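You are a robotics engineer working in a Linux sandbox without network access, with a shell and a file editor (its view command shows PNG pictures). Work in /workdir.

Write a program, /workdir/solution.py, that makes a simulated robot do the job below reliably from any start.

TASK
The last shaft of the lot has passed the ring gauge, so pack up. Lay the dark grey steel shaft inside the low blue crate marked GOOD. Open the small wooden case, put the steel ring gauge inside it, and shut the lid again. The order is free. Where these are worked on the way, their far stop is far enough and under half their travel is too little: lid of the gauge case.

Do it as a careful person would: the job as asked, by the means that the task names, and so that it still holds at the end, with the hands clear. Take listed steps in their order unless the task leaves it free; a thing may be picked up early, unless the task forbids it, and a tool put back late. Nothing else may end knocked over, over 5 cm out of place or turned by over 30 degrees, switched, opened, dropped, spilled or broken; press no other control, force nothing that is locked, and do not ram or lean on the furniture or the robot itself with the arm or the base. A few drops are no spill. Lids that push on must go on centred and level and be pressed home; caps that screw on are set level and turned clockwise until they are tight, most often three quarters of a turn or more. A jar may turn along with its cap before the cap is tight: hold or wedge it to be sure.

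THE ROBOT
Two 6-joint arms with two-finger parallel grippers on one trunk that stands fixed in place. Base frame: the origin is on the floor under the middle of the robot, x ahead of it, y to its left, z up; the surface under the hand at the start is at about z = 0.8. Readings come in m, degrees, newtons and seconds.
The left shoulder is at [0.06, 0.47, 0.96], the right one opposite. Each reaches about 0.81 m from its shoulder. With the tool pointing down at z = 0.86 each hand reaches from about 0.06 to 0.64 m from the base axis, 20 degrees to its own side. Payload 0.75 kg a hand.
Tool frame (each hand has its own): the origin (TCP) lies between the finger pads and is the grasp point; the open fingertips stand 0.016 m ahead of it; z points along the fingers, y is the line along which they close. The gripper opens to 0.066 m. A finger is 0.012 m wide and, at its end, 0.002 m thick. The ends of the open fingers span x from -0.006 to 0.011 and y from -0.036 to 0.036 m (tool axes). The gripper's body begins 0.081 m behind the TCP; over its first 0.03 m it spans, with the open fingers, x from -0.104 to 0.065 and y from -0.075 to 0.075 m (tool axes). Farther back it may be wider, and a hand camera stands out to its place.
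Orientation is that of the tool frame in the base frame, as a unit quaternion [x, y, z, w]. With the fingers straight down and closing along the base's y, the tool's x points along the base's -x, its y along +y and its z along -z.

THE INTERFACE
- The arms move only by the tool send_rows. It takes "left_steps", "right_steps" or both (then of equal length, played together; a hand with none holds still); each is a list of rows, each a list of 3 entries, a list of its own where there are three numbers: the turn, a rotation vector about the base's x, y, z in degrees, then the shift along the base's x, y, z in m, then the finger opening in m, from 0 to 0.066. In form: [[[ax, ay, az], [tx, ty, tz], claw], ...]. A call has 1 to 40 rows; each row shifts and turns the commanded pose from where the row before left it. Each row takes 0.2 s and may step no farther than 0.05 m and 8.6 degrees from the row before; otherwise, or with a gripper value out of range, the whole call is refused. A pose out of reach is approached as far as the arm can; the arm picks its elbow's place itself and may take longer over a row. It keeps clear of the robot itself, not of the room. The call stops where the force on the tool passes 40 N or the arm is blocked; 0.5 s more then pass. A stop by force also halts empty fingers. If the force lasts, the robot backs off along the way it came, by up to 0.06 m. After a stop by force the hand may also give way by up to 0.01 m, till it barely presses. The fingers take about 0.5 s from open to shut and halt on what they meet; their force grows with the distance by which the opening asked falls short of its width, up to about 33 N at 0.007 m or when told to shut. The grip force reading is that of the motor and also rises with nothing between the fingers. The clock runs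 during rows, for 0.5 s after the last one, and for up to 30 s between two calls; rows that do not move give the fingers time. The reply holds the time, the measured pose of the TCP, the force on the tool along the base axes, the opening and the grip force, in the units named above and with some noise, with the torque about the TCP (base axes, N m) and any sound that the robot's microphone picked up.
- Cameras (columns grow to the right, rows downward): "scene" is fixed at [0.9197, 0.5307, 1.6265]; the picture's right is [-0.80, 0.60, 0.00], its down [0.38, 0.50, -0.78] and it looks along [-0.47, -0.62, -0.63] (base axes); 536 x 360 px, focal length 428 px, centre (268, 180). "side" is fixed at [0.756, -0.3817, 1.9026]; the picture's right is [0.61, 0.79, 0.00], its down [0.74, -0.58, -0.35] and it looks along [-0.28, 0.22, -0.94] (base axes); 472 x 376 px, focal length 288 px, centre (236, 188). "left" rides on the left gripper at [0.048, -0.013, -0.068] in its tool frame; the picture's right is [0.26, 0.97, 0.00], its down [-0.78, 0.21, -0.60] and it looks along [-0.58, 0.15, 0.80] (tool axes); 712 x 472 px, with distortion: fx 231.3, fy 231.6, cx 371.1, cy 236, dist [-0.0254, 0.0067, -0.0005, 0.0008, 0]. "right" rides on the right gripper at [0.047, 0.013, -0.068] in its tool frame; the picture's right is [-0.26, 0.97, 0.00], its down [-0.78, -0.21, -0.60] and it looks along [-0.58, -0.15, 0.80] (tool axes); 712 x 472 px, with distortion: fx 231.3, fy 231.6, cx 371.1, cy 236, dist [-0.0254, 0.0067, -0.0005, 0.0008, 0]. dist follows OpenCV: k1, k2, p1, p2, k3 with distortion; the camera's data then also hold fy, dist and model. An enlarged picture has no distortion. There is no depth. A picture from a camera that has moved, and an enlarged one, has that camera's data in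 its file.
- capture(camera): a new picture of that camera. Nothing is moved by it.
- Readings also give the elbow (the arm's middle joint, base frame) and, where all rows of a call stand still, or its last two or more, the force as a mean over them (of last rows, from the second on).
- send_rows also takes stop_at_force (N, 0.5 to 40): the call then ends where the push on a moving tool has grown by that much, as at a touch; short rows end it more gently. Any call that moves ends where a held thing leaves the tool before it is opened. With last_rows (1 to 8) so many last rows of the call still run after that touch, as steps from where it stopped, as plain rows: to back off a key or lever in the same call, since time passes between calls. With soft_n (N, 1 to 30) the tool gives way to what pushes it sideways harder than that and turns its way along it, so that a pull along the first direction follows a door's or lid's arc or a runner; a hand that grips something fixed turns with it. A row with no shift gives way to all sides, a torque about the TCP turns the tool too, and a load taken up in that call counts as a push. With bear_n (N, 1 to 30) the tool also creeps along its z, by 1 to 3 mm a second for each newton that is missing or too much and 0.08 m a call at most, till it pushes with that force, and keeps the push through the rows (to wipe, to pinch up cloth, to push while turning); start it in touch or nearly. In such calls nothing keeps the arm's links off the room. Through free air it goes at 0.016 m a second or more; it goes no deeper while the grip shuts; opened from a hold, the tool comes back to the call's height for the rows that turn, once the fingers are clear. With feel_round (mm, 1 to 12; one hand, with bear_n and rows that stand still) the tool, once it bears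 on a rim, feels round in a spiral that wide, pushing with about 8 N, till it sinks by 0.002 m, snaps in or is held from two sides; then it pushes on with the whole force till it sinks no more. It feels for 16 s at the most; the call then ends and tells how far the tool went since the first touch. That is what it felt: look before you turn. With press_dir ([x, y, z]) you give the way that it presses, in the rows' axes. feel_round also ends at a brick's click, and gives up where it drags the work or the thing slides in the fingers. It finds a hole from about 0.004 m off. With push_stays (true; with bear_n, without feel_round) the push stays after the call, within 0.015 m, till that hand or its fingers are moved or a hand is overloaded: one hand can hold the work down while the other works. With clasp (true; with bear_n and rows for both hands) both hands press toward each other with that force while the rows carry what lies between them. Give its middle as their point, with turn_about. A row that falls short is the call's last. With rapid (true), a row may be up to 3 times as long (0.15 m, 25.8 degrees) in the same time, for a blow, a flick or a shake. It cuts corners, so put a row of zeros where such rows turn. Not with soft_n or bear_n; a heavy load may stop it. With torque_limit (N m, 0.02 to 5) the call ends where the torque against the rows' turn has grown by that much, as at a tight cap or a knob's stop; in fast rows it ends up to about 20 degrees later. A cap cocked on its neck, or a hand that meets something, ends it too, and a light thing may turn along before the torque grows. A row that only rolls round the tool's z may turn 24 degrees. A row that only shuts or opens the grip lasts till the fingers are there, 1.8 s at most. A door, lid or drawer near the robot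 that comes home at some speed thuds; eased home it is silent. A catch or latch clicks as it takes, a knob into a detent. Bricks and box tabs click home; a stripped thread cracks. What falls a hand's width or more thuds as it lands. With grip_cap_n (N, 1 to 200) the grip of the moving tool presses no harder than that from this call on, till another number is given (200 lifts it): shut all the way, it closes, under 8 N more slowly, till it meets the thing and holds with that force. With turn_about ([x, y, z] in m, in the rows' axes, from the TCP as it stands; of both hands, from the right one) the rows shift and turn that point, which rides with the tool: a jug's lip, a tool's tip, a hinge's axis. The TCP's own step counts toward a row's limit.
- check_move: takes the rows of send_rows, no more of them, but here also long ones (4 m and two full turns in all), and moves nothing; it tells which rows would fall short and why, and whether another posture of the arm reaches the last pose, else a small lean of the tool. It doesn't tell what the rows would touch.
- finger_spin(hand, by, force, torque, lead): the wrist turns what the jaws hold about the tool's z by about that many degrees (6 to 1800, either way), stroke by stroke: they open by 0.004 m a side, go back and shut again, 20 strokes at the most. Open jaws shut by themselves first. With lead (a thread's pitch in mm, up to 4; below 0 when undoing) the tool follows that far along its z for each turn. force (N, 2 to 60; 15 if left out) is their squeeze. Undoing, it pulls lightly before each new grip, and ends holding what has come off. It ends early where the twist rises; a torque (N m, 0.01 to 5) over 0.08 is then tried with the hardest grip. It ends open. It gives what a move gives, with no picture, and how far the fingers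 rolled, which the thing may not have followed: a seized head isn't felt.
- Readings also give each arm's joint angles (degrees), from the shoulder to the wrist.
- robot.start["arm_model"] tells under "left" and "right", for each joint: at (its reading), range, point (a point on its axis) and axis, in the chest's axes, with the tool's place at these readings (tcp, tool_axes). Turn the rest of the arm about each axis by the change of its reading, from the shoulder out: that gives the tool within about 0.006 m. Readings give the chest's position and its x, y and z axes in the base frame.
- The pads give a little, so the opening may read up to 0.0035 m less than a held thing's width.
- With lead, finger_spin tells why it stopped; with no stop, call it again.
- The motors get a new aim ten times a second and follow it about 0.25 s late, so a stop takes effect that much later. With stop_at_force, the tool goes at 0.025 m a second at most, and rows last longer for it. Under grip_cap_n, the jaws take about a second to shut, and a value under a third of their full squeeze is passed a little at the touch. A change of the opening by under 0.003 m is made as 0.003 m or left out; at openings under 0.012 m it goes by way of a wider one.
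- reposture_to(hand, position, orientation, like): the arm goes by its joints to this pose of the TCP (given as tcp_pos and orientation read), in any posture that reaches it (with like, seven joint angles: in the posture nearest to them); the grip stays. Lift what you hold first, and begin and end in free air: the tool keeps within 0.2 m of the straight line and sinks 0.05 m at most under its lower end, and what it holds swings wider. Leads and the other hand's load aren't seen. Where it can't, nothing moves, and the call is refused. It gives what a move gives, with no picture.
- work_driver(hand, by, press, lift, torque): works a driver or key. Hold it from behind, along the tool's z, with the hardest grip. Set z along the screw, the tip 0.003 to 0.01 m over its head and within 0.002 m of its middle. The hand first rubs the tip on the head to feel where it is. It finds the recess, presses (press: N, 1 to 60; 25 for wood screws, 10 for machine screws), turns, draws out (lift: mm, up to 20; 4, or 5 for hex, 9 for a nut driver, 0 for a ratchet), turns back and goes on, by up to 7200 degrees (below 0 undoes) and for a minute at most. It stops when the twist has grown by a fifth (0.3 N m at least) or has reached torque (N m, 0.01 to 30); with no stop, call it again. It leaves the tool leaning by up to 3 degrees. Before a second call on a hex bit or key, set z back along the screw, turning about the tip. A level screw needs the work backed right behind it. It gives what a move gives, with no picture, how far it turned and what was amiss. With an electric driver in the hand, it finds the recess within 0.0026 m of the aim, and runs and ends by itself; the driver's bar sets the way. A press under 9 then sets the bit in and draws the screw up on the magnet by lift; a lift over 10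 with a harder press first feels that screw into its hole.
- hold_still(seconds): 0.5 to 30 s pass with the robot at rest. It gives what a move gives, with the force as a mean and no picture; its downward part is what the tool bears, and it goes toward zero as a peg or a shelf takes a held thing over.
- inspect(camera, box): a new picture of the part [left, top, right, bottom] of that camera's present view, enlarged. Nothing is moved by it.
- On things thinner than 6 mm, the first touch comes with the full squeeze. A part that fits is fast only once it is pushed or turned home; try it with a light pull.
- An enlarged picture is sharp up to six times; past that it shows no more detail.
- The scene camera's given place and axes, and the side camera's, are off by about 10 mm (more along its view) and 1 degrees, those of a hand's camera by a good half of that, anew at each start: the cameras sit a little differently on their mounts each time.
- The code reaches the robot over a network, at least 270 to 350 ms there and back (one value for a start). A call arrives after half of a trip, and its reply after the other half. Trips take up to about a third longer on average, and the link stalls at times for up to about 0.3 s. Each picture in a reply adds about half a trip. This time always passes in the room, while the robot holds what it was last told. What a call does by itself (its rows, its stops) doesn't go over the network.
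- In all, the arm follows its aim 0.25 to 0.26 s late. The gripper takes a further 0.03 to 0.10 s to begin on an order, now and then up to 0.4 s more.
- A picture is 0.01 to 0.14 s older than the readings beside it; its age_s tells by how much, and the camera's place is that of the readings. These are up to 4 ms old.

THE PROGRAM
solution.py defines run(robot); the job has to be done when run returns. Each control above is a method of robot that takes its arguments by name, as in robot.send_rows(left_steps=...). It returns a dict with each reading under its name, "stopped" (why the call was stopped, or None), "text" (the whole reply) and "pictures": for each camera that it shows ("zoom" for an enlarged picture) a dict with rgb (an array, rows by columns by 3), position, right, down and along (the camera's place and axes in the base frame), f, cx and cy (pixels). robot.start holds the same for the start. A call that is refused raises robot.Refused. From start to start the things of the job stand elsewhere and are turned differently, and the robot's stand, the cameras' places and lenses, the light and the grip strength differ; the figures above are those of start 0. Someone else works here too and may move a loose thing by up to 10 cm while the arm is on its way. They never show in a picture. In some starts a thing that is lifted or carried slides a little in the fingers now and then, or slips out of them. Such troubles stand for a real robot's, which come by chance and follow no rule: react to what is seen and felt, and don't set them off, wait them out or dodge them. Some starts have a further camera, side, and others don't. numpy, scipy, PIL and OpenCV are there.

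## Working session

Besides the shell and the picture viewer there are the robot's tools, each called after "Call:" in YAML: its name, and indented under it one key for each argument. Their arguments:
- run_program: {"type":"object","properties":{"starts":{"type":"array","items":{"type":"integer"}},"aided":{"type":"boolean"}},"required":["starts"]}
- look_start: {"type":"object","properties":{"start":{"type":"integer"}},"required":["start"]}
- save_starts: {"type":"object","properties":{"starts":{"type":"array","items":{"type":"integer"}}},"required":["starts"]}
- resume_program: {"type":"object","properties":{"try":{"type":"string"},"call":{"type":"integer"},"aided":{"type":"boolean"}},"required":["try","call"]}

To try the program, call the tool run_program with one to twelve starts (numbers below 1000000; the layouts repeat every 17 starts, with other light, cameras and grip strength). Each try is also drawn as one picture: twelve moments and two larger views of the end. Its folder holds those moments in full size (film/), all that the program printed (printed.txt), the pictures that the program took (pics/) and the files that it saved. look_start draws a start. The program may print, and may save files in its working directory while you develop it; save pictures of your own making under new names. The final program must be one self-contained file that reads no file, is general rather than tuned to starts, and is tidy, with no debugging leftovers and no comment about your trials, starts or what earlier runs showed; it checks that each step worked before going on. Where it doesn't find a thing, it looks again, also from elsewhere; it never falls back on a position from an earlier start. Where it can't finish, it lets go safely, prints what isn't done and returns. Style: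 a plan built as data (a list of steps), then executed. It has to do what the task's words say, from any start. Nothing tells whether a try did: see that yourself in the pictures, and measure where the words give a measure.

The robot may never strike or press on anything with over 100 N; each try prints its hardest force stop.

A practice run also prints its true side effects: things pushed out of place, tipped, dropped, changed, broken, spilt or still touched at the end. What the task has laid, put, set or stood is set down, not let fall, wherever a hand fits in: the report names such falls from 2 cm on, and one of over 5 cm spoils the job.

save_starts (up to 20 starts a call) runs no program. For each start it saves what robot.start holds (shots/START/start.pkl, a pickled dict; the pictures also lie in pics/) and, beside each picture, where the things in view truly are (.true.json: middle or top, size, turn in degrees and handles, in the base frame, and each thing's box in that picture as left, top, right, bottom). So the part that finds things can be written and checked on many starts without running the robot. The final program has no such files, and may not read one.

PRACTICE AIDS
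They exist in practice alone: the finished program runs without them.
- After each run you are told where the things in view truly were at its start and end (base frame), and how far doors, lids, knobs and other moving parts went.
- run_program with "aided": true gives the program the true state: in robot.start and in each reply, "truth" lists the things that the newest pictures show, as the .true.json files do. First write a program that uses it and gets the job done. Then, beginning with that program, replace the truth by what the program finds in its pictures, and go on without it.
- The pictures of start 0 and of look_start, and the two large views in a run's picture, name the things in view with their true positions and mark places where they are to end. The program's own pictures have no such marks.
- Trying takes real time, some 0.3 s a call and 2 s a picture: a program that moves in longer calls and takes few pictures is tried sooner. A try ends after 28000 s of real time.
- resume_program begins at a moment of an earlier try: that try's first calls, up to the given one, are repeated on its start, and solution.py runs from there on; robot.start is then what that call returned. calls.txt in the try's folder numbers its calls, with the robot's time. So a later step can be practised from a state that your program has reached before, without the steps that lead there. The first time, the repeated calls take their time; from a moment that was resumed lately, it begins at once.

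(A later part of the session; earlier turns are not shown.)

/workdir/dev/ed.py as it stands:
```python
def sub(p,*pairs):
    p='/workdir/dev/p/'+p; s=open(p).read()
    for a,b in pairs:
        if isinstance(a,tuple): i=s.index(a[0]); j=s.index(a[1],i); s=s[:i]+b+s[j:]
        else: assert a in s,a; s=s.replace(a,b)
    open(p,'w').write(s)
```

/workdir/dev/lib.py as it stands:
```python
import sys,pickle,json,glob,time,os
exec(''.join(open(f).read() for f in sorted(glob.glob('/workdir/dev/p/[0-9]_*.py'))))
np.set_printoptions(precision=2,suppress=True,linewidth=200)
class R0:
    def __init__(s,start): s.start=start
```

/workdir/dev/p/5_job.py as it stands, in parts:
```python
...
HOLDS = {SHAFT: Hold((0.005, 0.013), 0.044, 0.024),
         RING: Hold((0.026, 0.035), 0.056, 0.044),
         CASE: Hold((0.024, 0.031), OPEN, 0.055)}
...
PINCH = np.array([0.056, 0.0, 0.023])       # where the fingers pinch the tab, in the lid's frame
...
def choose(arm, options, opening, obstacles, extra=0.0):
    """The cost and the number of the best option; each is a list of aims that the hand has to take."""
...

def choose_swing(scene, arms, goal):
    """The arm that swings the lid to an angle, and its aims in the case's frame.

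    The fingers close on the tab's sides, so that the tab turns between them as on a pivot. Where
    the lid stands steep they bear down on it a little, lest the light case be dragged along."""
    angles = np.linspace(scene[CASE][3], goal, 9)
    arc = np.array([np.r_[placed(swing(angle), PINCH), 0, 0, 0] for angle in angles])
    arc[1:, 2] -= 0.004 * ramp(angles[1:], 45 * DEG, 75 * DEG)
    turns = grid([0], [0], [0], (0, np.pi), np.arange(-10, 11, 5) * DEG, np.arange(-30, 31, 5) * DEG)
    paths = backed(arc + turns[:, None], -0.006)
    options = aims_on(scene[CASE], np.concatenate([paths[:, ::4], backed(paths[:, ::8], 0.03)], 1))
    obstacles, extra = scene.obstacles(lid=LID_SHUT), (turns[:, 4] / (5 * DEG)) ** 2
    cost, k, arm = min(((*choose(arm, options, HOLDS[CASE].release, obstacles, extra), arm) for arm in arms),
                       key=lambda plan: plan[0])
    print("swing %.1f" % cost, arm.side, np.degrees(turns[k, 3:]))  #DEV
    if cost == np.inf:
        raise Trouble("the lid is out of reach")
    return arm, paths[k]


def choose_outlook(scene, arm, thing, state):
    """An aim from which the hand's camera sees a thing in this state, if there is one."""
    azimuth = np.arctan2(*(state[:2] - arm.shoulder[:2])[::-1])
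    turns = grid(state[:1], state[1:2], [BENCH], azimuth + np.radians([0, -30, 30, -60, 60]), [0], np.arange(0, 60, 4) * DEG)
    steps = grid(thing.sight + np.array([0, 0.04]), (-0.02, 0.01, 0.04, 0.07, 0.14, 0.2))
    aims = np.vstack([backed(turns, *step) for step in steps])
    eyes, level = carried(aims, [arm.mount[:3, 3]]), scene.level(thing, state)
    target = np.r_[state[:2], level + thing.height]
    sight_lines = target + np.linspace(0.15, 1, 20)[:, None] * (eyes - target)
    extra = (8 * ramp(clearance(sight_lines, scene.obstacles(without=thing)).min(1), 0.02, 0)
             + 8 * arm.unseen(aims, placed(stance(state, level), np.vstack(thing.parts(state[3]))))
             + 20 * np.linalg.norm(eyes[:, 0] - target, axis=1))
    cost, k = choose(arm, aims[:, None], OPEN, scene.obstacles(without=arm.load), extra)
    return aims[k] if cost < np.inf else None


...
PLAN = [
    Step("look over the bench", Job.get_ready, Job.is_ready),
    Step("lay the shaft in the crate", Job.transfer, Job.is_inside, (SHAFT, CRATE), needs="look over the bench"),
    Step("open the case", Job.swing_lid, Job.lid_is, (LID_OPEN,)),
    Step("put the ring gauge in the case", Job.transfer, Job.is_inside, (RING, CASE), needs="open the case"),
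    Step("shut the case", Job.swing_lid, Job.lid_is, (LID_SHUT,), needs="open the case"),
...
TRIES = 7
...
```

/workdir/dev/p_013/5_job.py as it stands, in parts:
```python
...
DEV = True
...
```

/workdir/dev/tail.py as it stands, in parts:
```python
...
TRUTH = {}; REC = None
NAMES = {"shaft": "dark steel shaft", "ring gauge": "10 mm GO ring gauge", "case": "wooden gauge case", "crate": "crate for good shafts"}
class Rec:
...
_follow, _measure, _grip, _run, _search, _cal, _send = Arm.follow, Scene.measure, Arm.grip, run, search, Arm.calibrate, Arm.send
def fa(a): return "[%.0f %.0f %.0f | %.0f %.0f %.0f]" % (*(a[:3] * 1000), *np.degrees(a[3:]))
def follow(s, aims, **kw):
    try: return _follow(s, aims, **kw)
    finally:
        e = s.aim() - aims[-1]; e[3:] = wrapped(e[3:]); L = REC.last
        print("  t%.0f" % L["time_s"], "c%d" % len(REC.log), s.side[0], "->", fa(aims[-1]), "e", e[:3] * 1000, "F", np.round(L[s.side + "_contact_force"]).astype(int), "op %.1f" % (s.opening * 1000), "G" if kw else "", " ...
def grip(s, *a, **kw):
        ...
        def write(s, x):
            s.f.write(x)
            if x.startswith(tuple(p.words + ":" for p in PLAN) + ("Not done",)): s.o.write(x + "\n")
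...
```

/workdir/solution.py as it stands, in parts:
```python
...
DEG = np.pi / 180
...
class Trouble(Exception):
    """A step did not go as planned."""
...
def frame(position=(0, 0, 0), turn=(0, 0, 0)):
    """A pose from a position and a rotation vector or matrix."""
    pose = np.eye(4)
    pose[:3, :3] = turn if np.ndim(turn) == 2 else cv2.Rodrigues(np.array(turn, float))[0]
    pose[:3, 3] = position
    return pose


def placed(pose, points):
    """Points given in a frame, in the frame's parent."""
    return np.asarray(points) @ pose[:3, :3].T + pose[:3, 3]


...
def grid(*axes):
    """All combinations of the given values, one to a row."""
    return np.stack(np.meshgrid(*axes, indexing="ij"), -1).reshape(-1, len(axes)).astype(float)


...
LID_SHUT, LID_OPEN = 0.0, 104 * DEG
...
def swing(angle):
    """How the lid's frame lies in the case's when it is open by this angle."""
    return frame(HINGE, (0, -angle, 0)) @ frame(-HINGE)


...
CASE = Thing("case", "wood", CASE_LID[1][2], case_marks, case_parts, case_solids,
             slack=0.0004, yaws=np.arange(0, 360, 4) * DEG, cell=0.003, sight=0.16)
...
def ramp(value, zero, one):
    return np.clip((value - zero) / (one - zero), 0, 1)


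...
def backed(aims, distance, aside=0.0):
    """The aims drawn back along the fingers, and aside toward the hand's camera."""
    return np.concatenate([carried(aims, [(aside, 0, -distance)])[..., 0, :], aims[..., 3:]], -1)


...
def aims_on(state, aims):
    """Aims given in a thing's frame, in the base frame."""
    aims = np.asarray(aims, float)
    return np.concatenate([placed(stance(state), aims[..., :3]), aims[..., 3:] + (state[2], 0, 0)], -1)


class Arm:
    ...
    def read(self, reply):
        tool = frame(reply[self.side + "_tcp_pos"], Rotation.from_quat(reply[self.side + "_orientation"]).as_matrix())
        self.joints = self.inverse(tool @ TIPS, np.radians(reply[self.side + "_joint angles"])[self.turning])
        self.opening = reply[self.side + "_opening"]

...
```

```bash
cd /workdir; grep -n "STEP" runs/015_start10/out.txt; awk '/STEP open/{f=1} f' runs/015_start10/out.txt | head -90 | cut -c1-170 | sed 's/  */ /g; s/\[ /[/g'
```

```text
1:STEP look over the bench
20:STEP lay the shaft in the crate
49:STEP open the case
289:STEP put the ring gauge in the case
290:STEP shut the case
291:STEP draw the hands back
STEP open the case
 t73 c30 r -> [330 -423 1000 | 0 0 0] e [1.4 0.7 9.8] F [14 2 3] op 66.1 
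 t77 c31 l -> [352 258 960 | -36 0 0] e [-1.9 1.5 -1.2] F [1 0 7] op 66.1 
M#11_1 l case free 0.81 at [387.4 252. ] yaw 0.5 lid -0.0 off [-3.6 -2. ] 177.5 truelid -0.0 dz -1.8
 search case 0.96 [393. 249.] 0 0
M#11_2 l case free 0.81 at [392.2 253. ] yaw 0.8 lid -0.0 off [1.2 -1. ] 177.8 truelid -0.0 dz -2.0
M#11_3 l case free 0.99 at [388.7 252.1] yaw 181.1 lid 0.0 off [-2.3 -1.9] -1.9 truelid -0.0 dz -1.8
 search case 0.85 [411. 240.] 4 104
M#11_4 l case free 0.61 at [393.6 250.2] yaw 1.4 lid 99.8 off [2.6 -3.8] 178.4 truelid -0.0 dz -9.5
M#11_5 l case free 0.39 at [393.2 249.9] yaw 181.4 lid 103.7 off [2.2 -4.1] -1.6 truelid -0.0 dz -9.3
swing 1.0 left [0. 0. -15.]
 grip l (0.066,) op 66.1 gf 0.1 F [-2 0 -3] [348 262 956 | -36 0 -1] 
 t90 c34 l -> [321 251 866 | 181 0 -15] e [0.2 0.2 2.3] F [2 -2 8] op 66.1 
M#12_1 l case stay 1.00 at [388.1 251.6] yaw 182.1 lid 0.0 off [-2.9 -2.4] -0.9 truelid -0.0 dz 0.8
 t92 c36 l -> [328 249 837 | 182 0 -15] e [0.1 -1.2 -0.2] F [0 -2 8] op 66.1 
M#13_1 l case stay 1.00 at [388.1 251.4] yaw 182.4 lid 0.0 off [-2.9 -2.6] -0.6 truelid -0.0 dz -0.1
 t95 c38 l -> [334 249 817 | 182 0 -15] e [1.7 0.6 -0.1] F [2 0 7] op 66.1 
 t96 c39 l -> [334 249 817 | -178 0 -15] e [-0.5 -0.6 0.3] F [8 -11 -7] op 66.1 
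 grip l (0,) op 27.7 gf 6.4 F [-4 5 0] [333 248 818 | -178 0 -15] 
 t102 c41 l -> [337 249 840 | 182 0 -15] e [0.6 -0.2 -1.6] F [-1 0 -13] op 27.7 
 t103 c42 l -> [345 250 861 | 182 0 -15] e [-0.4 0.9 0.3] F [-1 -1 -12] op 27.7 
 t105 c43 l -> [358 250 880 | 182 0 -15] e [-0.2 0.7 -0.7] F [0 0 -11] op 27.7 
 MOVED gauge case [391. 254. 810.] -> [395. 253. 810.] yaw -87.0 -87.0 t 106.2
 t106 c44 l -> [375 251 895 | 182 0 -15] e [0.7 -0.7 0.9] F [-13 9 -1] op 27.7 
 t108 c45 l -> [395 252 904 | 182 0 -15] e [-2.1 -0.5 0.6] F [-12 8 -1] op 27.7 
 MOVED gauge case [395. 253. 810.] -> [400. 253. 822.] yaw -86.0 -86.0 t 109.2
 t109 c46 l -> [417 253 910 | 182 0 -15] e [1.2 0.2 1.3] F [-13 8 -1] op 27.7 
 MOVED gauge case [400. 253. 822.] -> [405. 253. 829.] yaw -86.0 -86.0 t 110.6
 t111 c47 l -> [439 254 911 | 182 0 -15] e [1.9 0.8 -0.4] F [-13 9 -1] op 27.7 
 MOVED gauge case [405. 253. 829.] -> [417. 254. 840.] yaw -86.0 -86.0 t 112.1
 t112 c48 l -> [462 255 907 | 182 0 -15] e [-0.3 1. -2.3] F [-14 9 -2] op 27.7 
 grip l (0.055,) op 55.5 gf 0.2 F [-5 5 -4] [461 255 905 | -178 -0 -14] 
 MOVED gauge case [417. 254. 840.] -> [395. 252. 810.] yaw -86.0 -86.0 t 115.3
 t115 c50 l -> [451 255 944 | -178 -0 -14] e [-0.4 -2. -1.7] F [0 1 -10] op 55.5 
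 t123 c51 l -> [361 269 957 | -34 0 8] e [-0.5 1.1 2.3] F [13 -8 3] op 55.5 
 grip l (0.066,) op 66.1 gf 0.1 F [5 -3 2] [361 271 959 | -33 0 8] 
M#14_1 l case stay 0.38 at [388.2 255.5] yaw 183.1 lid 103.8 off [-6.8 3.5] -0.9 truelid -0.0 dz -4.8
M#14_2 l case free 0.37 at [388.8 253.3] yaw 182.8 lid 103.8 off [-6.2 1.3] -1.2 truelid -0.0 dz -7.3
 search case 0.83 [409. 239.] 0 104
M#14_3 l case free 0.41 at [389.2 251.7] yaw 182.8 lid 92.2 off [-5.8 -0.3] -1.2 truelid -0.0 dz -7.9
M#14_4 l case free 0.53 at [400. 250.] yaw 362.6 lid 98.1 off [5. -2.] 178.6 truelid -0.0 dz 0.3
 search case 0.97 [394. 251.] 4 0
M#14_5 l case free 1.00 at [392.7 249.7] yaw 183.3 lid -0.0 off [-2.3 -2.3] -0.7 truelid -0.0 dz 0.0
M#14_6 l case free 0.78 at [394.1 250. ] yaw 363.0 lid -0.0 off [-0.9 -2. ] 179.0 truelid -0.0 dz -0.0
swing 1.0 left [0. 0. -15.]
 grip l (0.066,) op 66.1 gf 0.0 F [4 -4 2] [360 271 959 | -33 0 7] 
 t136 c55 l -> [325 246 865 | 183 0 -15] e [-1.3 -0.8 -0.3] F [1 -3 7] op 66.1 
M#15_1 l case stay 1.00 at [392.2 250.5] yaw 183.5 lid -0.0 off [-2.8 -1.5] -0.5 truelid -0.0 dz 0.5
 t139 c57 l -> [333 247 837 | 183 0 -15] e [2.5 1.5 -0.6] F [2 -4 7] op 66.1 
M#16_1 l case stay 1.00 at [392.5 250.4] yaw 183.6 lid 0.0 off [-2.5 -1.6] -0.4 truelid -0.0 dz -0.5
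 t141 c59 l -> [338 247 817 | 184 0 -15] e [-0.8 1.1 -1.3] F [-2 1 7] op 66.1 
 t142 c60 l -> [338 247 817 | -176 0 -15] e [0.7 -1.2 1.2] F [9 -10 -7] op 66.1 
 t143 c61 l -> [338 247 817 | -176 0 -15] e [1.1 0.2 0. ] F [0 -1 5] op 66.1 
 grip l (0,) op 27.7 gf 5.9 F [1 1 1] [339 247 818 | -176 0 -15] 
 t149 c63 l -> [341 247 840 | 184 0 -15] e [-0.3 0.1 0.1] F [0 0 -12] op 27.7 
 t151 c64 l -> [350 248 861 | 184 0 -15] e [0.6 -0.7 -0.3] F [0 -1 -11] op 27.7 
 t152 c65 l -> [362 248 880 | 184 0 -15] e [-0. 0.8 0.2] F [-1 -1 -12] op 27.7 
 t154 c66 l -> [379 250 895 | 184 0 -15] e [-0.6 1. -0.2] F [-11 8 -3] op 27.7 
 MOVED gauge case [395. 252. 810.] -> [400. 252. 811.] yaw -86.0 -86.0 t 155.2
 t155 c67 l -> [399 251 904 | 184 0 -15] e [-0.8 -0.5 -0.4] F [-13 10 0] op 27.7 
 MOVED gauge case [400. 252. 811.] -> [402. 252. 817.] yaw -86.0 -86.0 t 156.6
 t157 c68 l -> [421 252 910 | 184 0 -15] e [0.8 -0.3 1.5] F [-13 9 -1] op 27.7 
 MOVED gauge case [402. 252. 817.] -> [406. 252. 825.] yaw -86.0 -86.0 t 158.1
 t158 c69 l -> [444 254 911 | 184 0 -15] e [0.8 -0.2 0.9] F [-13 9 1] op 27.7 
 MOVED gauge case [406. 252. 825.] -> [422. 253. 840.] yaw -86.0 -86.0 t 159.5
 t160 c70 l -> [466 255 907 | 184 0 -15] e [-0.8 0.1 -1.6] F [-14 7 -2] op 27.7 
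 grip l (0.055,) op 54.3 gf 0.0 F [8 -4 3] [466 255 906 | -176 -0 -15] 
 MOVED gauge case [422. 253. 840.] -> [400. 251. 810.] yaw -86.0 -86.0 t 162.6
 t163 c72 l -> [456 254 945 | -176 -0 -15] e [-0.9 -0.8 -4.2] F [1 0 -10] op 54.3 
 t170 c73 l -> [366 268 957 | -33 0 8] e [-1.3 0.7 4.2] F [14 -8 2] op 54.3 
 grip l (0.066,) op 65.4 gf 0.0 F [-2 1 -4] [365 269 961 | -33 0 8] 
M#17_1 l case stay 0.38 at [395. 253.7] yaw 183.9 lid 103.8 off [-5. 2.7] -0.1 truelid -0.0 dz -4.5
M#17_2 l case free 0.38 at [394.3 252.6] yaw 183.6 lid 103.9 off [-5.7 1.6] -0.4 truelid -0.0 dz -7.2
 search case 0.83 [416. 238.] 0 104
M#17_3 l case free 0.43 at [394.7 251.2] yaw 183.6 lid 90.1 off [-5.3 0.2] -0.4 truelid -0.0 dz -7.8
M#17_4 l case free 0.54 at [405. 251.] yaw 363.2 lid 98.4 off [5. -0.] 179.2 truelid -0.0 dz -0.8
 search case 0.98 [401. 250.] 4 0
M#17_5 l case free 1.00 at [398.4 249. ] yaw 184.1 lid -0.0 off [-1.6 -2. ] 0.1 truelid -0.0 dz 0.2
M#17_6 l case free 0.78 at [399.7 249.4] yaw 363.8 lid -0.0 off [-0.3 -1.6] 179.8 truelid -0.0 dz 0.1
swing 1.0 left [0. 0. -15.]
 grip l (0.066,) op 65.4 gf 0.1 F [-1 1 -3] [365 270 962 | -33 -0 7] 
 t184 c77 l -> [331 244 865 | 184 0 -15] e [-1.3 0.1 -1.2] F [0 -1 7] op 65.4 
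M#18_1 l case stay 1.00 at [397.9 249.8] yaw 184.1 lid -0.0 off [-2.1 -1.2] 0.1 truelid -0.0 dz 0.3
 t187 c79 l -> [338 246 837 | 184 0 -15] e [2.8 0.2 0.3] F [0 -3 8] op 65.4 
M#19_1 l case stay 1.00 at [398.2 249.6] yaw 184.2 lid 0.0 off [-1.8 -1.4] 0.2 truelid -0.0 dz -0.4
 t189 c81 l -> [344 246 817 | 184 0 -15] e [0.1 0.2 -0.5] F [1 -2 8] op 65.4 
 grip l (0,) op 27.7 gf 6.6 F [0 -1 0] [344 245 817 | -176 0 -15] 
 t194 c83 l -> [347 246 840 | 184 0 -15] e [0.8 0.1 0.1] F [-1 0 -12] op 27.7 
 t196 c84 l -> [355 246 861 | 184 0 -15] e [-1.2 1. -0.3] F [1 -1 -12] op 27.7 
 t197 c85 l -> [368 247 880 | 184 0 -15] e [0.2 0.6 0.2] F [-1 0 -11] op 27.7 
```

```bash
cd /workdir; export OMP_NUM_THREADS=1 OPENBLAS_NUM_THREADS=1
cat > /tmp/e.py <<'EOF'
exec(open('/workdir/dev/ed.py').read())
sub('5_job.py', (('def choose_swing(', 'def choose_outlook('), '''def choose_swing(scene, arms, goal):
    """The arm that swings the lid to an angle, and its aims in the case's frame.

    The fingers close on the tab's sides, so that it can turn between them as on a pivot. Where the
    lid stands steep, the pivot's friction would drag the light case along and a push would tip it
    up: there the hand turns with the lid, and draws on it a little."""
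    angles = np.linspace(scene[CASE][3], goal, 9)
    arc = np.array([placed(swing(angle), PINCH) for angle in angles])
    arc[:, 2] += 0.002 * (ramp(angles, 30 * DEG, 50 * DEG) - ramp(angles[0], 30 * DEG, 50 * DEG) * (np.arange(9) == 0))
    ways = grid((0, np.pi), np.radians([-10, 0, 10]), np.arange(-30, 41, 5) * DEG, np.arange(0, 61, 10) * DEG)
    yaw, roll, last_lean, turn = ways.T[..., None]
    lean = last_lean - np.minimum(LID_OPEN - angles, turn)
    paths = backed(np.stack(np.broadcast_arrays(*arc.T, yaw, roll, lean * np.cos(yaw)), -1), -0.006)
    options = aims_on(scene[CASE], np.concatenate([paths[:, ::4], backed(paths[:, ::8], 0.03)], 1))
    obstacles, extra = scene.obstacles(lid=LID_SHUT), (roll / (5 * DEG)) ** 2 + 8 * ramp(turn, 60 * DEG, 0) ** 2
    cost, k, arm = min(((*choose(arm, options, HOLDS[CASE].release, obstacles, extra[:, 0]), arm) for arm in arms),
                       key=lambda plan: plan[0])
    print("swing %.1f" % cost, arm.side, np.degrees(ways[k]))  #DEV
    if cost == np.inf:
        raise Trouble("the lid is out of reach")
    return arm, paths[k]


'''))
EOF
python3 /tmp/e.py; grep -n "def choose_outlook" dev/p/5_job.py; cat dev/ed.py
python3 - <<'EOF'
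import re
s=open('/workdir/dev/tail.py').read()
s=s.replace('''"G" if kw else "", "STOP''','''"G" if kw else "", lidtruth(s), "STOP''')
s=s.replace('''def fa(a):''','''def lidtruth(s):
    t = TRUTH.get(NAMES["case"])
    return "case %s %s lid %s" % (np.array(t["centre"]) * 1000, t["yaw"], TRUTH.get("lid of the gauge case", {}).get("now")) if t and 0.024 < s.opening < 0.0295 and not s.load and s.claw == 0 else ""
def fa(a):''')
open('/workdir/dev/tail.py','w').write(s)
EOF
cat > dev/build.sh <<'EOF'
cd /workdir
if [ "$1" = final ]; then cat dev/p/[0-9]_*.py | grep -v '#DEV' > solution.py; else cat dev/p/[0-9]_*.py dev/tail.py > solution.py; fi
if [ "$1" = lid ]; then echo 'PLAN = [PLAN[0], PLAN[2], PLAN[4]]; TRIES = 2' >> solution.py; fi
if [ "$1" = shaft ]; then echo 'PLAN = [PLAN[0], PLAN[1]]; TRIES = 3' >> solution.py; fi
python3 -m py_compile solution.py && wc -l solution.py
EOF
bash dev/build.sh lid
```

```text
227:def choose_outlook(scene, arm, thing, state):
def sub(p,*pairs):
    p='/workdir/dev/p/'+p; s=open(p).read()
    for a,b in pairs:
        if isinstance(a,tuple): i=s.index(a[0]); j=s.index(a[1],i); s=s[:i]+b+s[j:]
        else: assert a in s,a; s=s.replace(a,b)
    open(p,'w').write(s)
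1294 solution.py
```

Call:
run_program:
  starts: [10,1,6,2]
  aided: true

```text
start 10: the program ran to its end; ended at 106 s after 54 calls; force stops 0; side effects: none; picture: runs/016_start10/film.png
truly, at the start (base frame, m): dark steel shaft middle [0.365, -0.213, 0.805], turned 122.0 degrees; crate for good shafts top [0.73, -0.32, 0.814], turned -90.0 degrees; lid of the gauge case middle [0.39, 0.254, 0.824], turned to -0.0 degrees (shut 0.0, open 105.0); 10 mm GO ring gauge middle [0.486, -0.091, 0.805], turned -89.0 degrees; gauge case top [0.391, 0.254, 0.806], turned -87.0 degrees; wooden gauge case middle [0.391, 0.254, 0.81], turned -87.0 degrees; dial needle middle [0.564, 0.02, 0.931], turned to -0.1 degrees (shut 0.0, open 576.0); dial arm middle [0.588, 0.016, 0.925], turned to -0.0 degrees (shut 0.0, open 100.0); dial plunger middle [0.575, 0.02, 0.874], slid to -0.0 (shut 0.0, open 0.008); steel shaft middle [0.651, 0.444, 0.805], turned 180.0 degrees; steel shaft middle [0.659, 0.454, 0.805], turned 180.0 degrees
truly, at the end (base frame, m): dark steel shaft middle [0.365, -0.213, 0.805], turned 122.0 degrees; crate for good shafts top [0.73, -0.32, 0.814], turned -90.0 degrees; lid of the gauge case middle [0.387, 0.25, 0.824], turned to -0.0 degrees (shut 0.0, open 105.0); 10 mm GO ring gauge middle [0.486, -0.091, 0.805], turned -89.0 degrees; gauge case top [0.388, 0.25, 0.806], turned -87.0 degrees; wooden gauge case middle [0.388, 0.25, 0.81], turned -87.0 degrees; dial needle middle [0.564, 0.02, 0.931], turned to -0.1 degrees (shut 0.0, open 576.0); dial arm middle [0.588, 0.016, 0.925], turned to -0.0 degrees (shut 0.0, open 100.0); dial plunger middle [0.575, 0.02, 0.874], slid to -0.0 (shut 0.0, open 0.008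); steel shaft middle [0.651, 0.444, 0.805], turned 180.0 degrees; steel shaft middle [0.659, 0.454, 0.805], turned 180.0 degrees; steel shaft middle [0.647, 0.475, 0.805], turned 180.0 degrees; red-marked steel shaft middle [0.662, 0.465, 0.805], turned 180.0 degrees; steel shaft middle [0.648, 0.495, 0.805], turned 180.0 degrees; steel shaft middle [0.662, 0.485, 0.805], turned 180.0 degrees; reject crate middle [0.62, -0.64, 0.837], turned -90.0 degrees
truly, parts that move: lid of the gauge case turns from 0 (shut) to 105 (open) degrees: -0 at the start, -0 to 105 on the way, -0 at the end; dial needle turns from 0 (shut) to 576 (open) degrees: -0.1 at the start, -0.1 to -0.1 on the way, -0.1 at the end; dial arm turns from 0 (shut) to 100 (open) degrees: -0 at the start, -0 to -0 on the way, -0 at the end; dial plunger slides from 0 (shut) to 8 (open) mm: -0 at the start, -0 to -0 on the way, -0 at the end; sliding jaw of the caliper slides from 0 (shut) to 130 (open) mm: 20 at the start, 20 to 20 on the way, 20 at the end

start 1: the program ran to its end; ended at 107 s after 53 calls; force stops 0; side effects: none; picture: runs/016_start1/film.png
truly, at the start (base frame, m): dark steel shaft middle [0.4, -0.077, 0.805], turned -57.0 degrees; crate for good shafts top [0.783, -0.318, 0.814], turned 88.0 degrees; lid of the gauge case middle [0.443, 0.23, 0.824], turned to -0.0 degrees (shut 0.0, open 105.0); 10 mm GO ring gauge middle [0.415, 0.085, 0.805], turned 143.0 degrees; gauge case top [0.442, 0.23, 0.806], turned 96.0 degrees; dial arm middle [0.588, 0.016, 0.925], turned to -0.0 degrees (shut 0.0, open 100.0); wooden gauge case middle [0.442, 0.23, 0.81], turned 96.0 degrees; steel shaft middle [0.608, -0.311, 0.819], turned 88.0 degrees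; steel shaft middle [0.618, -0.312, 0.819], turned 88.0 degrees; steel shaft middle [0.629, -0.312, 0.819], turned 88.0 degrees
truly, at the end (base frame, m): dark steel shaft middle [0.4, -0.077, 0.805], turned -57.0 degrees; crate for good shafts top [0.783, -0.318, 0.814], turned 88.0 degrees; lid of the gauge case middle [0.441, 0.23, 0.824], turned to -0.0 degrees (shut 0.0, open 105.0); 10 mm GO ring gauge middle [0.415, 0.085, 0.805], turned 143.0 degrees; gauge case top [0.44, 0.23, 0.806], turned 95.0 degrees; wooden gauge case middle [0.44, 0.23, 0.81], turned 95.0 degrees; dial needle middle [0.564, 0.02, 0.931], turned to -0.1 degrees (shut 0.0, open 576.0); dial arm middle [0.588, 0.016, 0.925], turned to -0.0 degrees (shut 0.0, open 100.0); dial plunger middle [0.575, 0.02, 0.874], slid to -0.0 (shut 0.0, open 0.008); steel shaft middle [0.651, 0.444, 0.805], turned -180.0 degrees; steel shaft middle [0.608, -0.311, 0.819], turned 88.0 degrees; steel shaft middle [0.659, 0.454, 0.805], turned -180.0 degrees; steel shaft middle [0.618, -0.312, 0.819], turned 88.0 degrees; steel shaft middle [0.647, 0.475, 0.805], turned 180.0 degrees; red-marked steel shaft middle [0.662, 0.465, 0.805], turned -180.0 degrees; steel shaft middle [0.629, -0.312, 0.819], turned 88.0 degrees
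truly, parts that move: lid of the gauge case turns from 0 (shut) to 105 (open) degrees: -0 at the start, -0 to 105 on the way, -0 at the end; dial arm turns from 0 (shut) to 100 (open) degrees: -0 at the start, -0 to -0 on the way, -0 at the end; dial plunger slides from 0 (shut) to 8 (open) mm: -0 at the start, -0 to -0 on the way, -0 at the end; sliding jaw of the caliper slides from 0 (shut) to 130 (open) mm: 20 at the start, 20 to 20 on the way, 20 at the end; dial needle turns from 0 (shut) to 576 (open) degrees: -0.1 at the start, -0.1 to -0.1 on the way, -0.1 at the end

start 6: the program ran to its end; ended at 90 s after 37 calls; force stops 0; side effects: none; picture: runs/016_start6/film.png
truly, at the start (base frame, m): dark steel shaft middle [0.266, -0.088, 0.805], turned 72.0 degrees; crate for good shafts top [0.73, -0.37, 0.814], turned -90.0 degrees; lid of the gauge case middle [0.345, 0.173, 0.824], turned to -0.0 degrees (shut 0.0, open 105.0); 10 mm GO ring gauge middle [0.415, -0.075, 0.805], turned -18.0 degrees; gauge case top [0.344, 0.173, 0.806], turned 55.0 degrees; wooden gauge case middle [0.344, 0.173, 0.81], turned 55.0 degrees; dial arm middle [0.588, -0.034, 0.925], turned to -0.0 degrees (shut 0.0, open 100.0); dial plunger middle [0.575, -0.03, 0.874], slid to -0.0 (shut 0.0, open 0.008)
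truly, at the end (base frame, m): dark steel shaft middle [0.266, -0.088, 0.805], turned 72.0 degrees; crate for good shafts top [0.73, -0.37, 0.814], turned -90.0 degrees; lid of the gauge case middle [0.345, 0.172, 0.824], turned to -0.0 degrees (shut 0.0, open 105.0); 10 mm GO ring gauge middle [0.415, -0.075, 0.805], turned -18.0 degrees; gauge case top [0.344, 0.173, 0.806], turned 55.0 degrees; wooden gauge case middle [0.344, 0.173, 0.81], turned 55.0 degrees; dial needle middle [0.564, -0.03, 0.931], turned to -0.1 degrees (shut 0.0, open 576.0); dial arm middle [0.588, -0.034, 0.925], turned to -0.0 degrees (shut 0.0, open 100.0); dial plunger middle [0.575, -0.03, 0.874], slid to -0.0 (shut 0.0, open 0.008); steel shaft middle [0.651, 0.394, 0.805], turned -180.0 degrees; reject crate middle [0.62, -0.69, 0.837], turned -90.0 degrees; steel shaft middle [0.659, 0.404, 0.805], turned -180.0 degrees
truly, parts that move: lid of the gauge case turns from 0 (shut) to 105 (open) degrees: -0 at the start, -0 to -0 on the way, -0 at the end; dial arm turns from 0 (shut) to 100 (open) degrees: -0 at the start, -0 to -0 on the way, -0 at the end; dial plunger slides from 0 (shut) to 8 (open) mm: -0 at the start, -0 to -0 on the way, -0 at the end; right bench drawer slides from 0 (shut) to 340 (open) mm: 0 at the start, 0 to 0 on the way, 0 at the end; dial needle turns from 0 (shut) to 576 (open) degrees: -0.1 at the start, -0.1 to -0.1 on the way, -0.1 at the end
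Not done: open the case; shut the case

start 2: the program ran to its end; ended at 111 s after 54 calls; force stops 0; side effects: none; picture: runs/016_start2/film.png
truly, at the start (base frame, m): dark steel shaft middle [0.39, -0.239, 0.805], turned 15.0 degrees; crate for good shafts top [0.78, -0.32, 0.814], turned -90.0 degrees; lid of the gauge case middle [0.329, 0.037, 0.824], turned to -0.0 degrees (shut 0.0, open 105.0); 10 mm GO ring gauge middle [0.493, -0.163, 0.805], turned -97.0 degrees; gauge case top [0.328, 0.037, 0.806], turned 82.0 degrees; wooden gauge case middle [0.328, 0.037, 0.81], turned 82.0 degrees; dial needle middle [0.614, 0.02, 0.931], turned to -0.1 degrees (shut 0.0, open 576.0); dial arm middle [0.638, 0.016, 0.925], turned to -0.0 degrees (shut 0.0, open 100.0); dial plunger middle [0.625, 0.02, 0.874], slid to -0.0 (shut 0.0, open 0.008)
truly, at the end (base frame, m): dark steel shaft middle [0.39, -0.239, 0.805], turned 15.0 degrees; crate for good shafts top [0.78, -0.32, 0.814], turned -90.0 degrees; lid of the gauge case middle [0.323, 0.039, 0.824], turned to -0.0 degrees (shut 0.0, open 105.0); 10 mm GO ring gauge middle [0.493, -0.163, 0.805], turned -97.0 degrees; gauge case top [0.323, 0.04, 0.806], turned 83.0 degrees; wooden gauge case middle [0.323, 0.04, 0.81], turned 83.0 degrees; dial needle middle [0.614, 0.02, 0.931], turned to -0.1 degrees (shut 0.0, open 576.0); dial plunger middle [0.625, 0.02, 0.874], slid to -0.0 (shut 0.0, open 0.008); dial arm middle [0.638, 0.016, 0.925], turned to -0.0 degrees (shut 0.0, open 100.0); right bench drawer middle [0.442, -0.48, 0.652], slid to 0.0 (shut 0.0, open 0.34); reject crate middle [0.67, -0.64, 0.837], turned -90.0 degrees
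truly, parts that move: lid of the gauge case turns from 0 (shut) to 105 (open) degrees: -0 at the start, -0 to 105 on the way, -0 at the end; dial needle turns from 0 (shut) to 576 (open) degrees: -0.1 at the start, -0.1 to -0.1 on the way, -0.1 at the end; dial arm turns from 0 (shut) to 100 (open) degrees: -0 at the start, -0 to -0 on the way, -0 at the end; dial plunger slides from 0 (shut) to 8 (open) mm: -0 at the start, -0 to -0 on the way, -0 at the end; right bench drawer slides from 0 (shut) to 340 (open) mm: 0 at the start, 0 to 0 on the way, 0 at the end; sliding jaw of the caliper slides from 0 (shut) to 130 (open) mm: 20 at the start, 20 to 20 on the way, 20 at the end
```

```bash
cd /workdir; for s in 10 1 2; do echo == $s; grep -E "^swing|lid [0-9-]" runs/016_start$s/out.txt | grep -v "^M#" | sed 's/  */ /g; s/\[ /[/g; s/F \[.*\] op [0-9.]* //' | cut -c1-150; done; echo; awk '/STEP open/{f=1} f' runs/016_start6/out.txt | head -50 | cut -c1-170 | sed 's/  */ /g; s/\[ /[/g'
```

```text
== 10
swing 1.7 left [180. 0. 20. 50.]
 t49 c20 l -> [341 249 840 | 363 0 30] e [0.2 1. -0.9] case [391. 254. 810.] -88.0 lid 12.0 
 t51 c21 l -> [349 250 862 | 363 0 30] e [-0.9 -0.2 -0.1] case [390. 253. 810.] -87.0 lid 25.0 
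 t52 c22 l -> [362 250 882 | 363 0 30] e [-0.1 -0.3 -0.4] case [391. 253. 810.] -87.0 lid 38.3 
 t54 c23 l -> [379 251 898 | 363 0 30] e [-0.6 0. -1.2] case [391. 253. 810.] -87.0 lid 51.0 
 t55 c24 l -> [398 252 909 | 363 0 19] e [-0.5 -0.2 0.3] case [389. 252. 811.] -87.0 lid 65.4 
 t57 c25 l -> [418 253 915 | 363 0 6] e [0.4 0.5 -0.8] case [388. 252. 810.] -87.0 lid 78.1 
 t59 c26 l -> [440 254 917 | 363 0 -7] e [0.4 -0.1 -1.5] case [388. 252. 810.] -87.0 lid 91.1 
 t60 c27 l -> [461 255 914 | 363 0 -20] e [0.6 0. -0.3] case [390. 251. 811.] -87.0 lid 104.2 
swing 1.9 left [180. 0. 15. 40.]
 t86 c42 l -> [443 253 917 | 363 0 -5] e [-1.3 -1.6 1.3] case [391. 250. 812.] -87.0 lid 93.2 
 t88 c43 l -> [421 252 916 | 363 0 8] e [-0. -0.5 1.2] case [391. 250. 812.] -87.0 lid 81.2 
 t90 c44 l -> [400 251 911 | 363 0 21] e [0.5 0.5 2. ] case [391. 251. 812.] -87.0 lid 69.4 
 t91 c45 l -> [379 250 901 | 363 0 25] e [-1. 1. 2.] case [384. 251. 810.] -87.0 lid 57.7 
 t93 c46 l -> [361 249 885 | 363 0 25] e [0.5 -0.1 1. ] case [385. 250. 810.] -86.0 lid 44.3 
 t94 c47 l -> [348 248 865 | 363 0 25] e [-0.2 -0.9 -0.8] case [385. 250. 810.] -86.0 lid 29.4 
 t96 c48 l -> [338 247 844 | 363 0 25] e [0.6 -0.5 -0.1] case [388. 250. 810.] -86.0 lid 14.9 
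 t97 c49 l -> [334 247 821 | 363 0 25] e [-0.2 0.5 -0.2] case [388. 250. 810.] -87.0 lid 0.3 
== 1
swing 2.3 left [0. 0. 25. 40.]
 t51 c19 l -> [492 233 840 | 4 0 -15] e [-2.5 0.4 -7.4] case [437. 230. 810.] 96.0 lid 7.5 
 t52 c20 l -> [484 233 861 | 4 0 -15] e [0.8 -0.6 0.2] case [442. 230. 810.] 96.0 lid 25.0 
 t54 c21 l -> [471 232 881 | 4 0 -15] e [0.8 -0.2 0.8] case [442. 230. 810.] 96.0 lid 38.9 
 t55 c22 l -> [455 231 898 | 4 0 -15] e [0.5 -0.7 1.3] case [442. 230. 811.] 96.0 lid 52.6 
 t56 c23 l -> [435 229 909 | 4 0 -14] e [-1.2 2.2 0.7] case [441. 233. 810.] 95.0 lid 65.1 
 t58 c24 l -> [414 228 915 | 4 0 -1] e [0.8 -0.9 1.7] case [443. 230. 811.] 95.0 lid 78.7 
 t60 c25 l -> [393 226 917 | 4 0 12] e [-0.5 -0.8 1.5] case [442. 230. 810.] 96.0 lid 90.8 
 t61 c26 l -> [372 224 914 | 4 0 25] e [-0.1 -0.6 1.9] case [442. 231. 811.] 95.0 lid 102.9 
swing 2.0 left [0. 0. 30. 50.]
 t87 c41 l -> [390 225 917 | 5 0 17] e [0.7 -0.6 -1.2] case [440. 230. 810.] 95.0 lid 90.2 
 t89 c42 l -> [411 227 916 | 5 0 4] e [-0.3 -0.6 -0.2] case [440. 230. 810.] 95.0 lid 79.0 
 t90 c43 l -> [431 229 909 | 5 0 -8] e [1.1 0.2 -0.9] case [441. 232. 810.] 95.0 lid 66.0 
 t92 c44 l -> [450 230 899 | 5 0 -20] e [0.2 0.3 0.5] case [441. 232. 810.] 95.0 lid 54.9 
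 t94 c45 l -> [466 232 883 | 5 0 -20] e [0.7 0.2 1.7] case [442. 232. 810.] 95.0 lid 42.4 
 t95 c46 l -> [479 233 864 | 5 0 -20] e [0.2 1.4 -0.4] case [439. 233. 810.] 96.0 lid 27.8 
 t96 c47 l -> [488 234 843 | 5 0 -20] e [-0.5 0.7 -1.9] case [438. 233. 810.] 95.0 lid 14.2 
 t98 c48 l -> [492 234 821 | 5 0 -20] e [-0.3 -1. -0.9] case [438. 231. 810.] 95.0 lid 2.2 
== 2
swing 3.9 left [0. 0. 35. 40.]
 t51 c19 l -> [384 32 840 | 352 0 -5] e [-1.7 1.7 -5.2] case [325. 39. 810.] 82.0 lid 10.4 
 t52 c20 l -> [376 33 861 | 352 0 -5] e [0.6 -0.4 -0.9] case [328. 37. 810.] 82.0 lid 25.7 
 t54 c21 l -> [363 35 881 | 352 0 -5] e [0.2 -1.1 1.4] case [329. 36. 810.] 83.0 lid 40.9 
 t55 c22 l -> [347 38 897 | 352 0 -5] e [1.2 0.3 0.8] case [330. 37. 811.] 83.0 lid 54.1 
 t57 c23 l -> [327 40 909 | 352 0 -4] e [-0.1 0.4 0.2] case [330. 38. 811.] 82.0 lid 67.2 
 t58 c24 l -> [307 43 915 | 352 0 9] e [-1.5 -0. 1.9] case [330. 36. 812.] 82.0 lid 82.2 
 t60 c25 l -> [285 46 917 | 352 0 22] e [0.2 -0.4 2.5] case [330. 36. 812.] 82.0 lid 95.2 
 t62 c26 l -> [264 49 914 | 352 0 35] e [-0.4 0.1 0.7] case [327. 36. 811.] 82.0 lid 105.0 
swing 3.2 left [0. 0. 40. 50.]
 t91 c42 l -> [283 46 918 | 352 0 27] e [0.6 0.6 -1.8] case [326. 39. 810.] 82.0 lid 92.4 
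 t93 c43 l -> [304 43 916 | 352 0 14] e [-1.1 -0.2 0.2] case [326. 38. 811.] 83.0 lid 81.7 
 t95 c44 l -> [324 41 909 | 352 0 2] e [0.5 0.4 -0.9] case [327. 39. 810.] 83.0 lid 68.2 
 t97 c45 l -> [342 38 898 | 352 0 -10] e [0.8 -0.1 0.1] case [329. 38. 810.] 82.0 lid 56.5 
 t98 c46 l -> [358 36 883 | 352 0 -10] e [-0.7 -0.1 3.8] case [329. 38. 810.] 82.0 lid 45.7 
 t100 c47 l -> [371 34 863 | 352 0 -10] e [0.1 2.4 -0.8] case [325. 41. 810.] 82.0 lid 29.0 
 t101 c48 l -> [380 33 843 | 352 0 -10] e [1.9 -1.9 -2.2] case [326. 38. 810.] 81.0 lid 15.5 
 t103 c49 l -> [384 32 821 | 352 0 -10] e [-1.6 1.4 1.4] case [323. 40. 810.] 83.0 lid 4.9 

STEP open the case
 t26 c9 r -> [330 -423 1000 | 0 0 0] e [-0.1 1.4 3.8] F [2 0 7] op 66.0 
 t31 c10 l -> [346 181 960 | -76 0 0] e [-0.3 -0.6 -2. ] F [3 -2 6] op 66.0 
M#6_1 l case free 0.82 at [338.9 164.8] yaw 147.3 lid -0.0 off [-5.1 -8.2] -177.7 truelid -0.0 dz -1.4
 search case 0.29 [360. 162.] 144 0
 search case 0.36 [414. 273.] 356 104
M#6_2 l case free 0.00 at [414. 273.] yaw 176.0 lid 104.0 off [70. 100.] -149.0 truelid -0.0 dz 0.0
M#6_3 l case free 0.08 at [408.7 263.4] yaw 352.3 lid 98.7 off [64.7 90.4] 27.3 truelid -0.0 dz 4.6
swing 2.4 left [180. 0. 10. 40.]
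 grip l (0.066,) op 66.0 gf 0.1 F [-1 0 -1] [335 181 956 | -75 -4 -1] 
 t39 c13 l -> [273 207 861 | 327 0 30] e [-0.4 -0.4 1.7] F [2 -2 7] op 66.0 
M#7_1 l case stay 0.95 at [332. 168.9] yaw 145.7 lid -0.0 off [-12. -4.1] -179.3 truelid -0.0 dz -1.7
 t41 c15 l -> [280 204 835 | 326 0 30] e [1. -0.2 0.6] F [-2 -3 4] op 66.0 
M#8_1 l case stay 0.95 at [332.3 168.1] yaw 145.4 lid -0.0 off [-11.7 -4.9] -179.6 truelid -0.0 dz -0.7
 t43 c17 l -> [289 198 818 | 325 0 30] e [-0.2 0.7 -0.9] F [-8 9 6] op 66.0 
 grip l (0,) op 0.6 gf 0.0 F [1 -1 0] [290 196 819 | -35 -0 31] 
 grip l (0.055,) op 54.8 gf 0.1 F [2 0 0] [289 196 819 | -35 -0 31] 
 t52 c20 l -> [273 208 853 | -35 -0 31] e [-1. 1.2 0.4] F [9 -11 -6] op 54.8 
 t56 c21 l -> [330 178 960 | -78 0 0] e [-1. 1.5 -4.8] F [-11 13 -5] op 54.8 
 grip l (0.066,) op 66.0 gf 0.0 F [-4 3 -3] [329 179 956 | -78 -0 -0] 
M#9_1 l case stay 0.82 at [332.6 167.5] yaw 145.3 lid -0.0 off [-11.4 -5.5] -179.7 truelid -0.0 dz 0.3
M#9_2 l case free 0.82 at [332.3 167.4] yaw 145.3 lid -0.0 off [-11.7 -5.6] -179.7 truelid -0.0 dz 0.3
 search case 0.14 [341. 165.] 328 -0
 search case 0.35 [305. 318.] 296 104
M#9_3 l case free 0.00 at [305.3 318.1] yaw 116.0 lid 104.0 off [-38.7 145.1] 151.0 truelid -0.0 dz 0.4
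M#9_4 l case free 0.00 at [305.3 318.1] yaw 296.0 lid 104.0 off [-38.7 145.1] -29.0 truelid -0.0 dz 0.4
swing 2.2 left [180. 0. 15. 50.]
 grip l (0.066,) op 66.0 gf 0.1 F [-3 2 -3] [330 178 957 | -78 -0 -0] 
 t65 c25 l -> [266 214 859 | 325 0 35] e [1.3 -1.2 2.3] F [0 -2 5] op 66.0 
M#10_1 l case stay 0.95 at [332.8 167.3] yaw 145.1 lid -0.0 off [-11.2 -5.7] -179.9 truelid -0.0 dz 0.3
 t68 c27 l -> [280 204 834 | 325 0 35] e [-0.1 1.6 -1.7] F [-8 9 4] op 66.0 
M#11_1 l case stay 0.98 at [333.1 166.7] yaw 144.9 lid -0.0 off [-10.9 -6.3] 179.9 truelid -0.0 dz -0.1
 t70 c29 l -> [290 197 818 | 325 0 35] e [-0.4 -0.7 -0.5] F [-9 10 4] op 66.0 
 grip l (0,) op 0.6 gf 0.0 F [-1 0 -2] [289 196 818 | -36 -0 35] 
 grip l (0.055,) op 54.4 gf 0.1 F [-1 0 -1] [289 196 817 | -35 0 35] 
 t78 c32 l -> [270 210 850 | -35 0 35] e [1.1 -0.9 2.8] F [9 -11 -4] op 54.4 
 t83 c33 l -> [331 177 960 | -78 0 0] e [-1.8 1.8 -5.1] F [-11 13 -6] op 54.4 
 grip l (0.066,) op 66.0 gf 0.0 F [0 -1 0] [330 178 955 | -78 0 -1] 
M#12_1 l case stay 0.82 at [333.2 166.4] yaw 144.8 lid -0.0 off [-10.8 -6.6] 179.8 truelid -0.0 dz 0.2
M#12_2 l case free 0.82 at [332.8 166.1] yaw 144.9 lid -0.0 off [-11.2 -6.9] 179.9 truelid -0.0 dz 0.2
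 search case 0.49 [342. 161.] 136 -0
M#12_3 l case free 0.82 at [332.6 165.1] yaw 144.7 lid -0.0 off [-11.4 -7.9] 179.7 truelid -0.0 dz 0.2
M#12_4 l case free 1.00 at [332. 165.7] yaw 324.7 lid -0.0 off [-12. -7.3] -0.3 truelid -0.0 dz 0.5
 search case 0.42 [348. 167.] 328 104
M#12_5 l case free 0.44 at [333.7 169.5] yaw 145.1 lid 96.1 off [-10.3 -3.5] -179.9 truelid -0.0 dz -6.7
M#12_6 l case free 0.52 at [334. 168.6] yaw 325.1 lid 104.0 off [-10. -4.4] 0.1 truelid -0.0 dz -6.3
 grip l (0.066,) op 66.0 gf 0.0 F [1 -2 -1] [329 177 956 | -78 -0 -1] 
 t90 c37 l -> [329 176 1006 | -78 -0 -1] e [0.6 -0.5 -0.9] F [0 1 -10] op 66.0 
STEP shut the case
Not done: open the case; shut the case
```

```bash
cd /workdir; export OMP_NUM_THREADS=1 OPENBLAS_NUM_THREADS=1; cat dev/ev.py; python3 dev/ev.py wood 016_start6:6 016_start6:7 2>&1 | tail -3
```

```text
import sys; sys.path.insert(0,'/workdir/dev'); exec(open('/workdir/dev/lib.py').read())
ims=[]
for spec in sys.argv[2:]:
    d,n=spec.split(':'); st,log=pickle.load(open('/workdir/runs/'+d+'/log.pkl','rb'))
    caps=[r for c,k,r in log if c=='capture']; p=list(caps[int(n)-1]['pictures'].values())[0]
    v=View(p,camera_pose(p)); e=v.evidence(sys.argv[1])
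    ims.append(np.hstack([p['rgb'][...,::-1],np.repeat((e*255).astype(np.uint8)[...,None],3,2)]))
    if sys.argv[1]=='blue': print([v.rgb[y,x].astype(int).tolist() for x,y in ((620,100),(615,110),(590,150),(596,110),(570,100),(450,250),(560,135))])
cv2.imwrite('/workdir/dev/a.png',np.vstack(ims))
```

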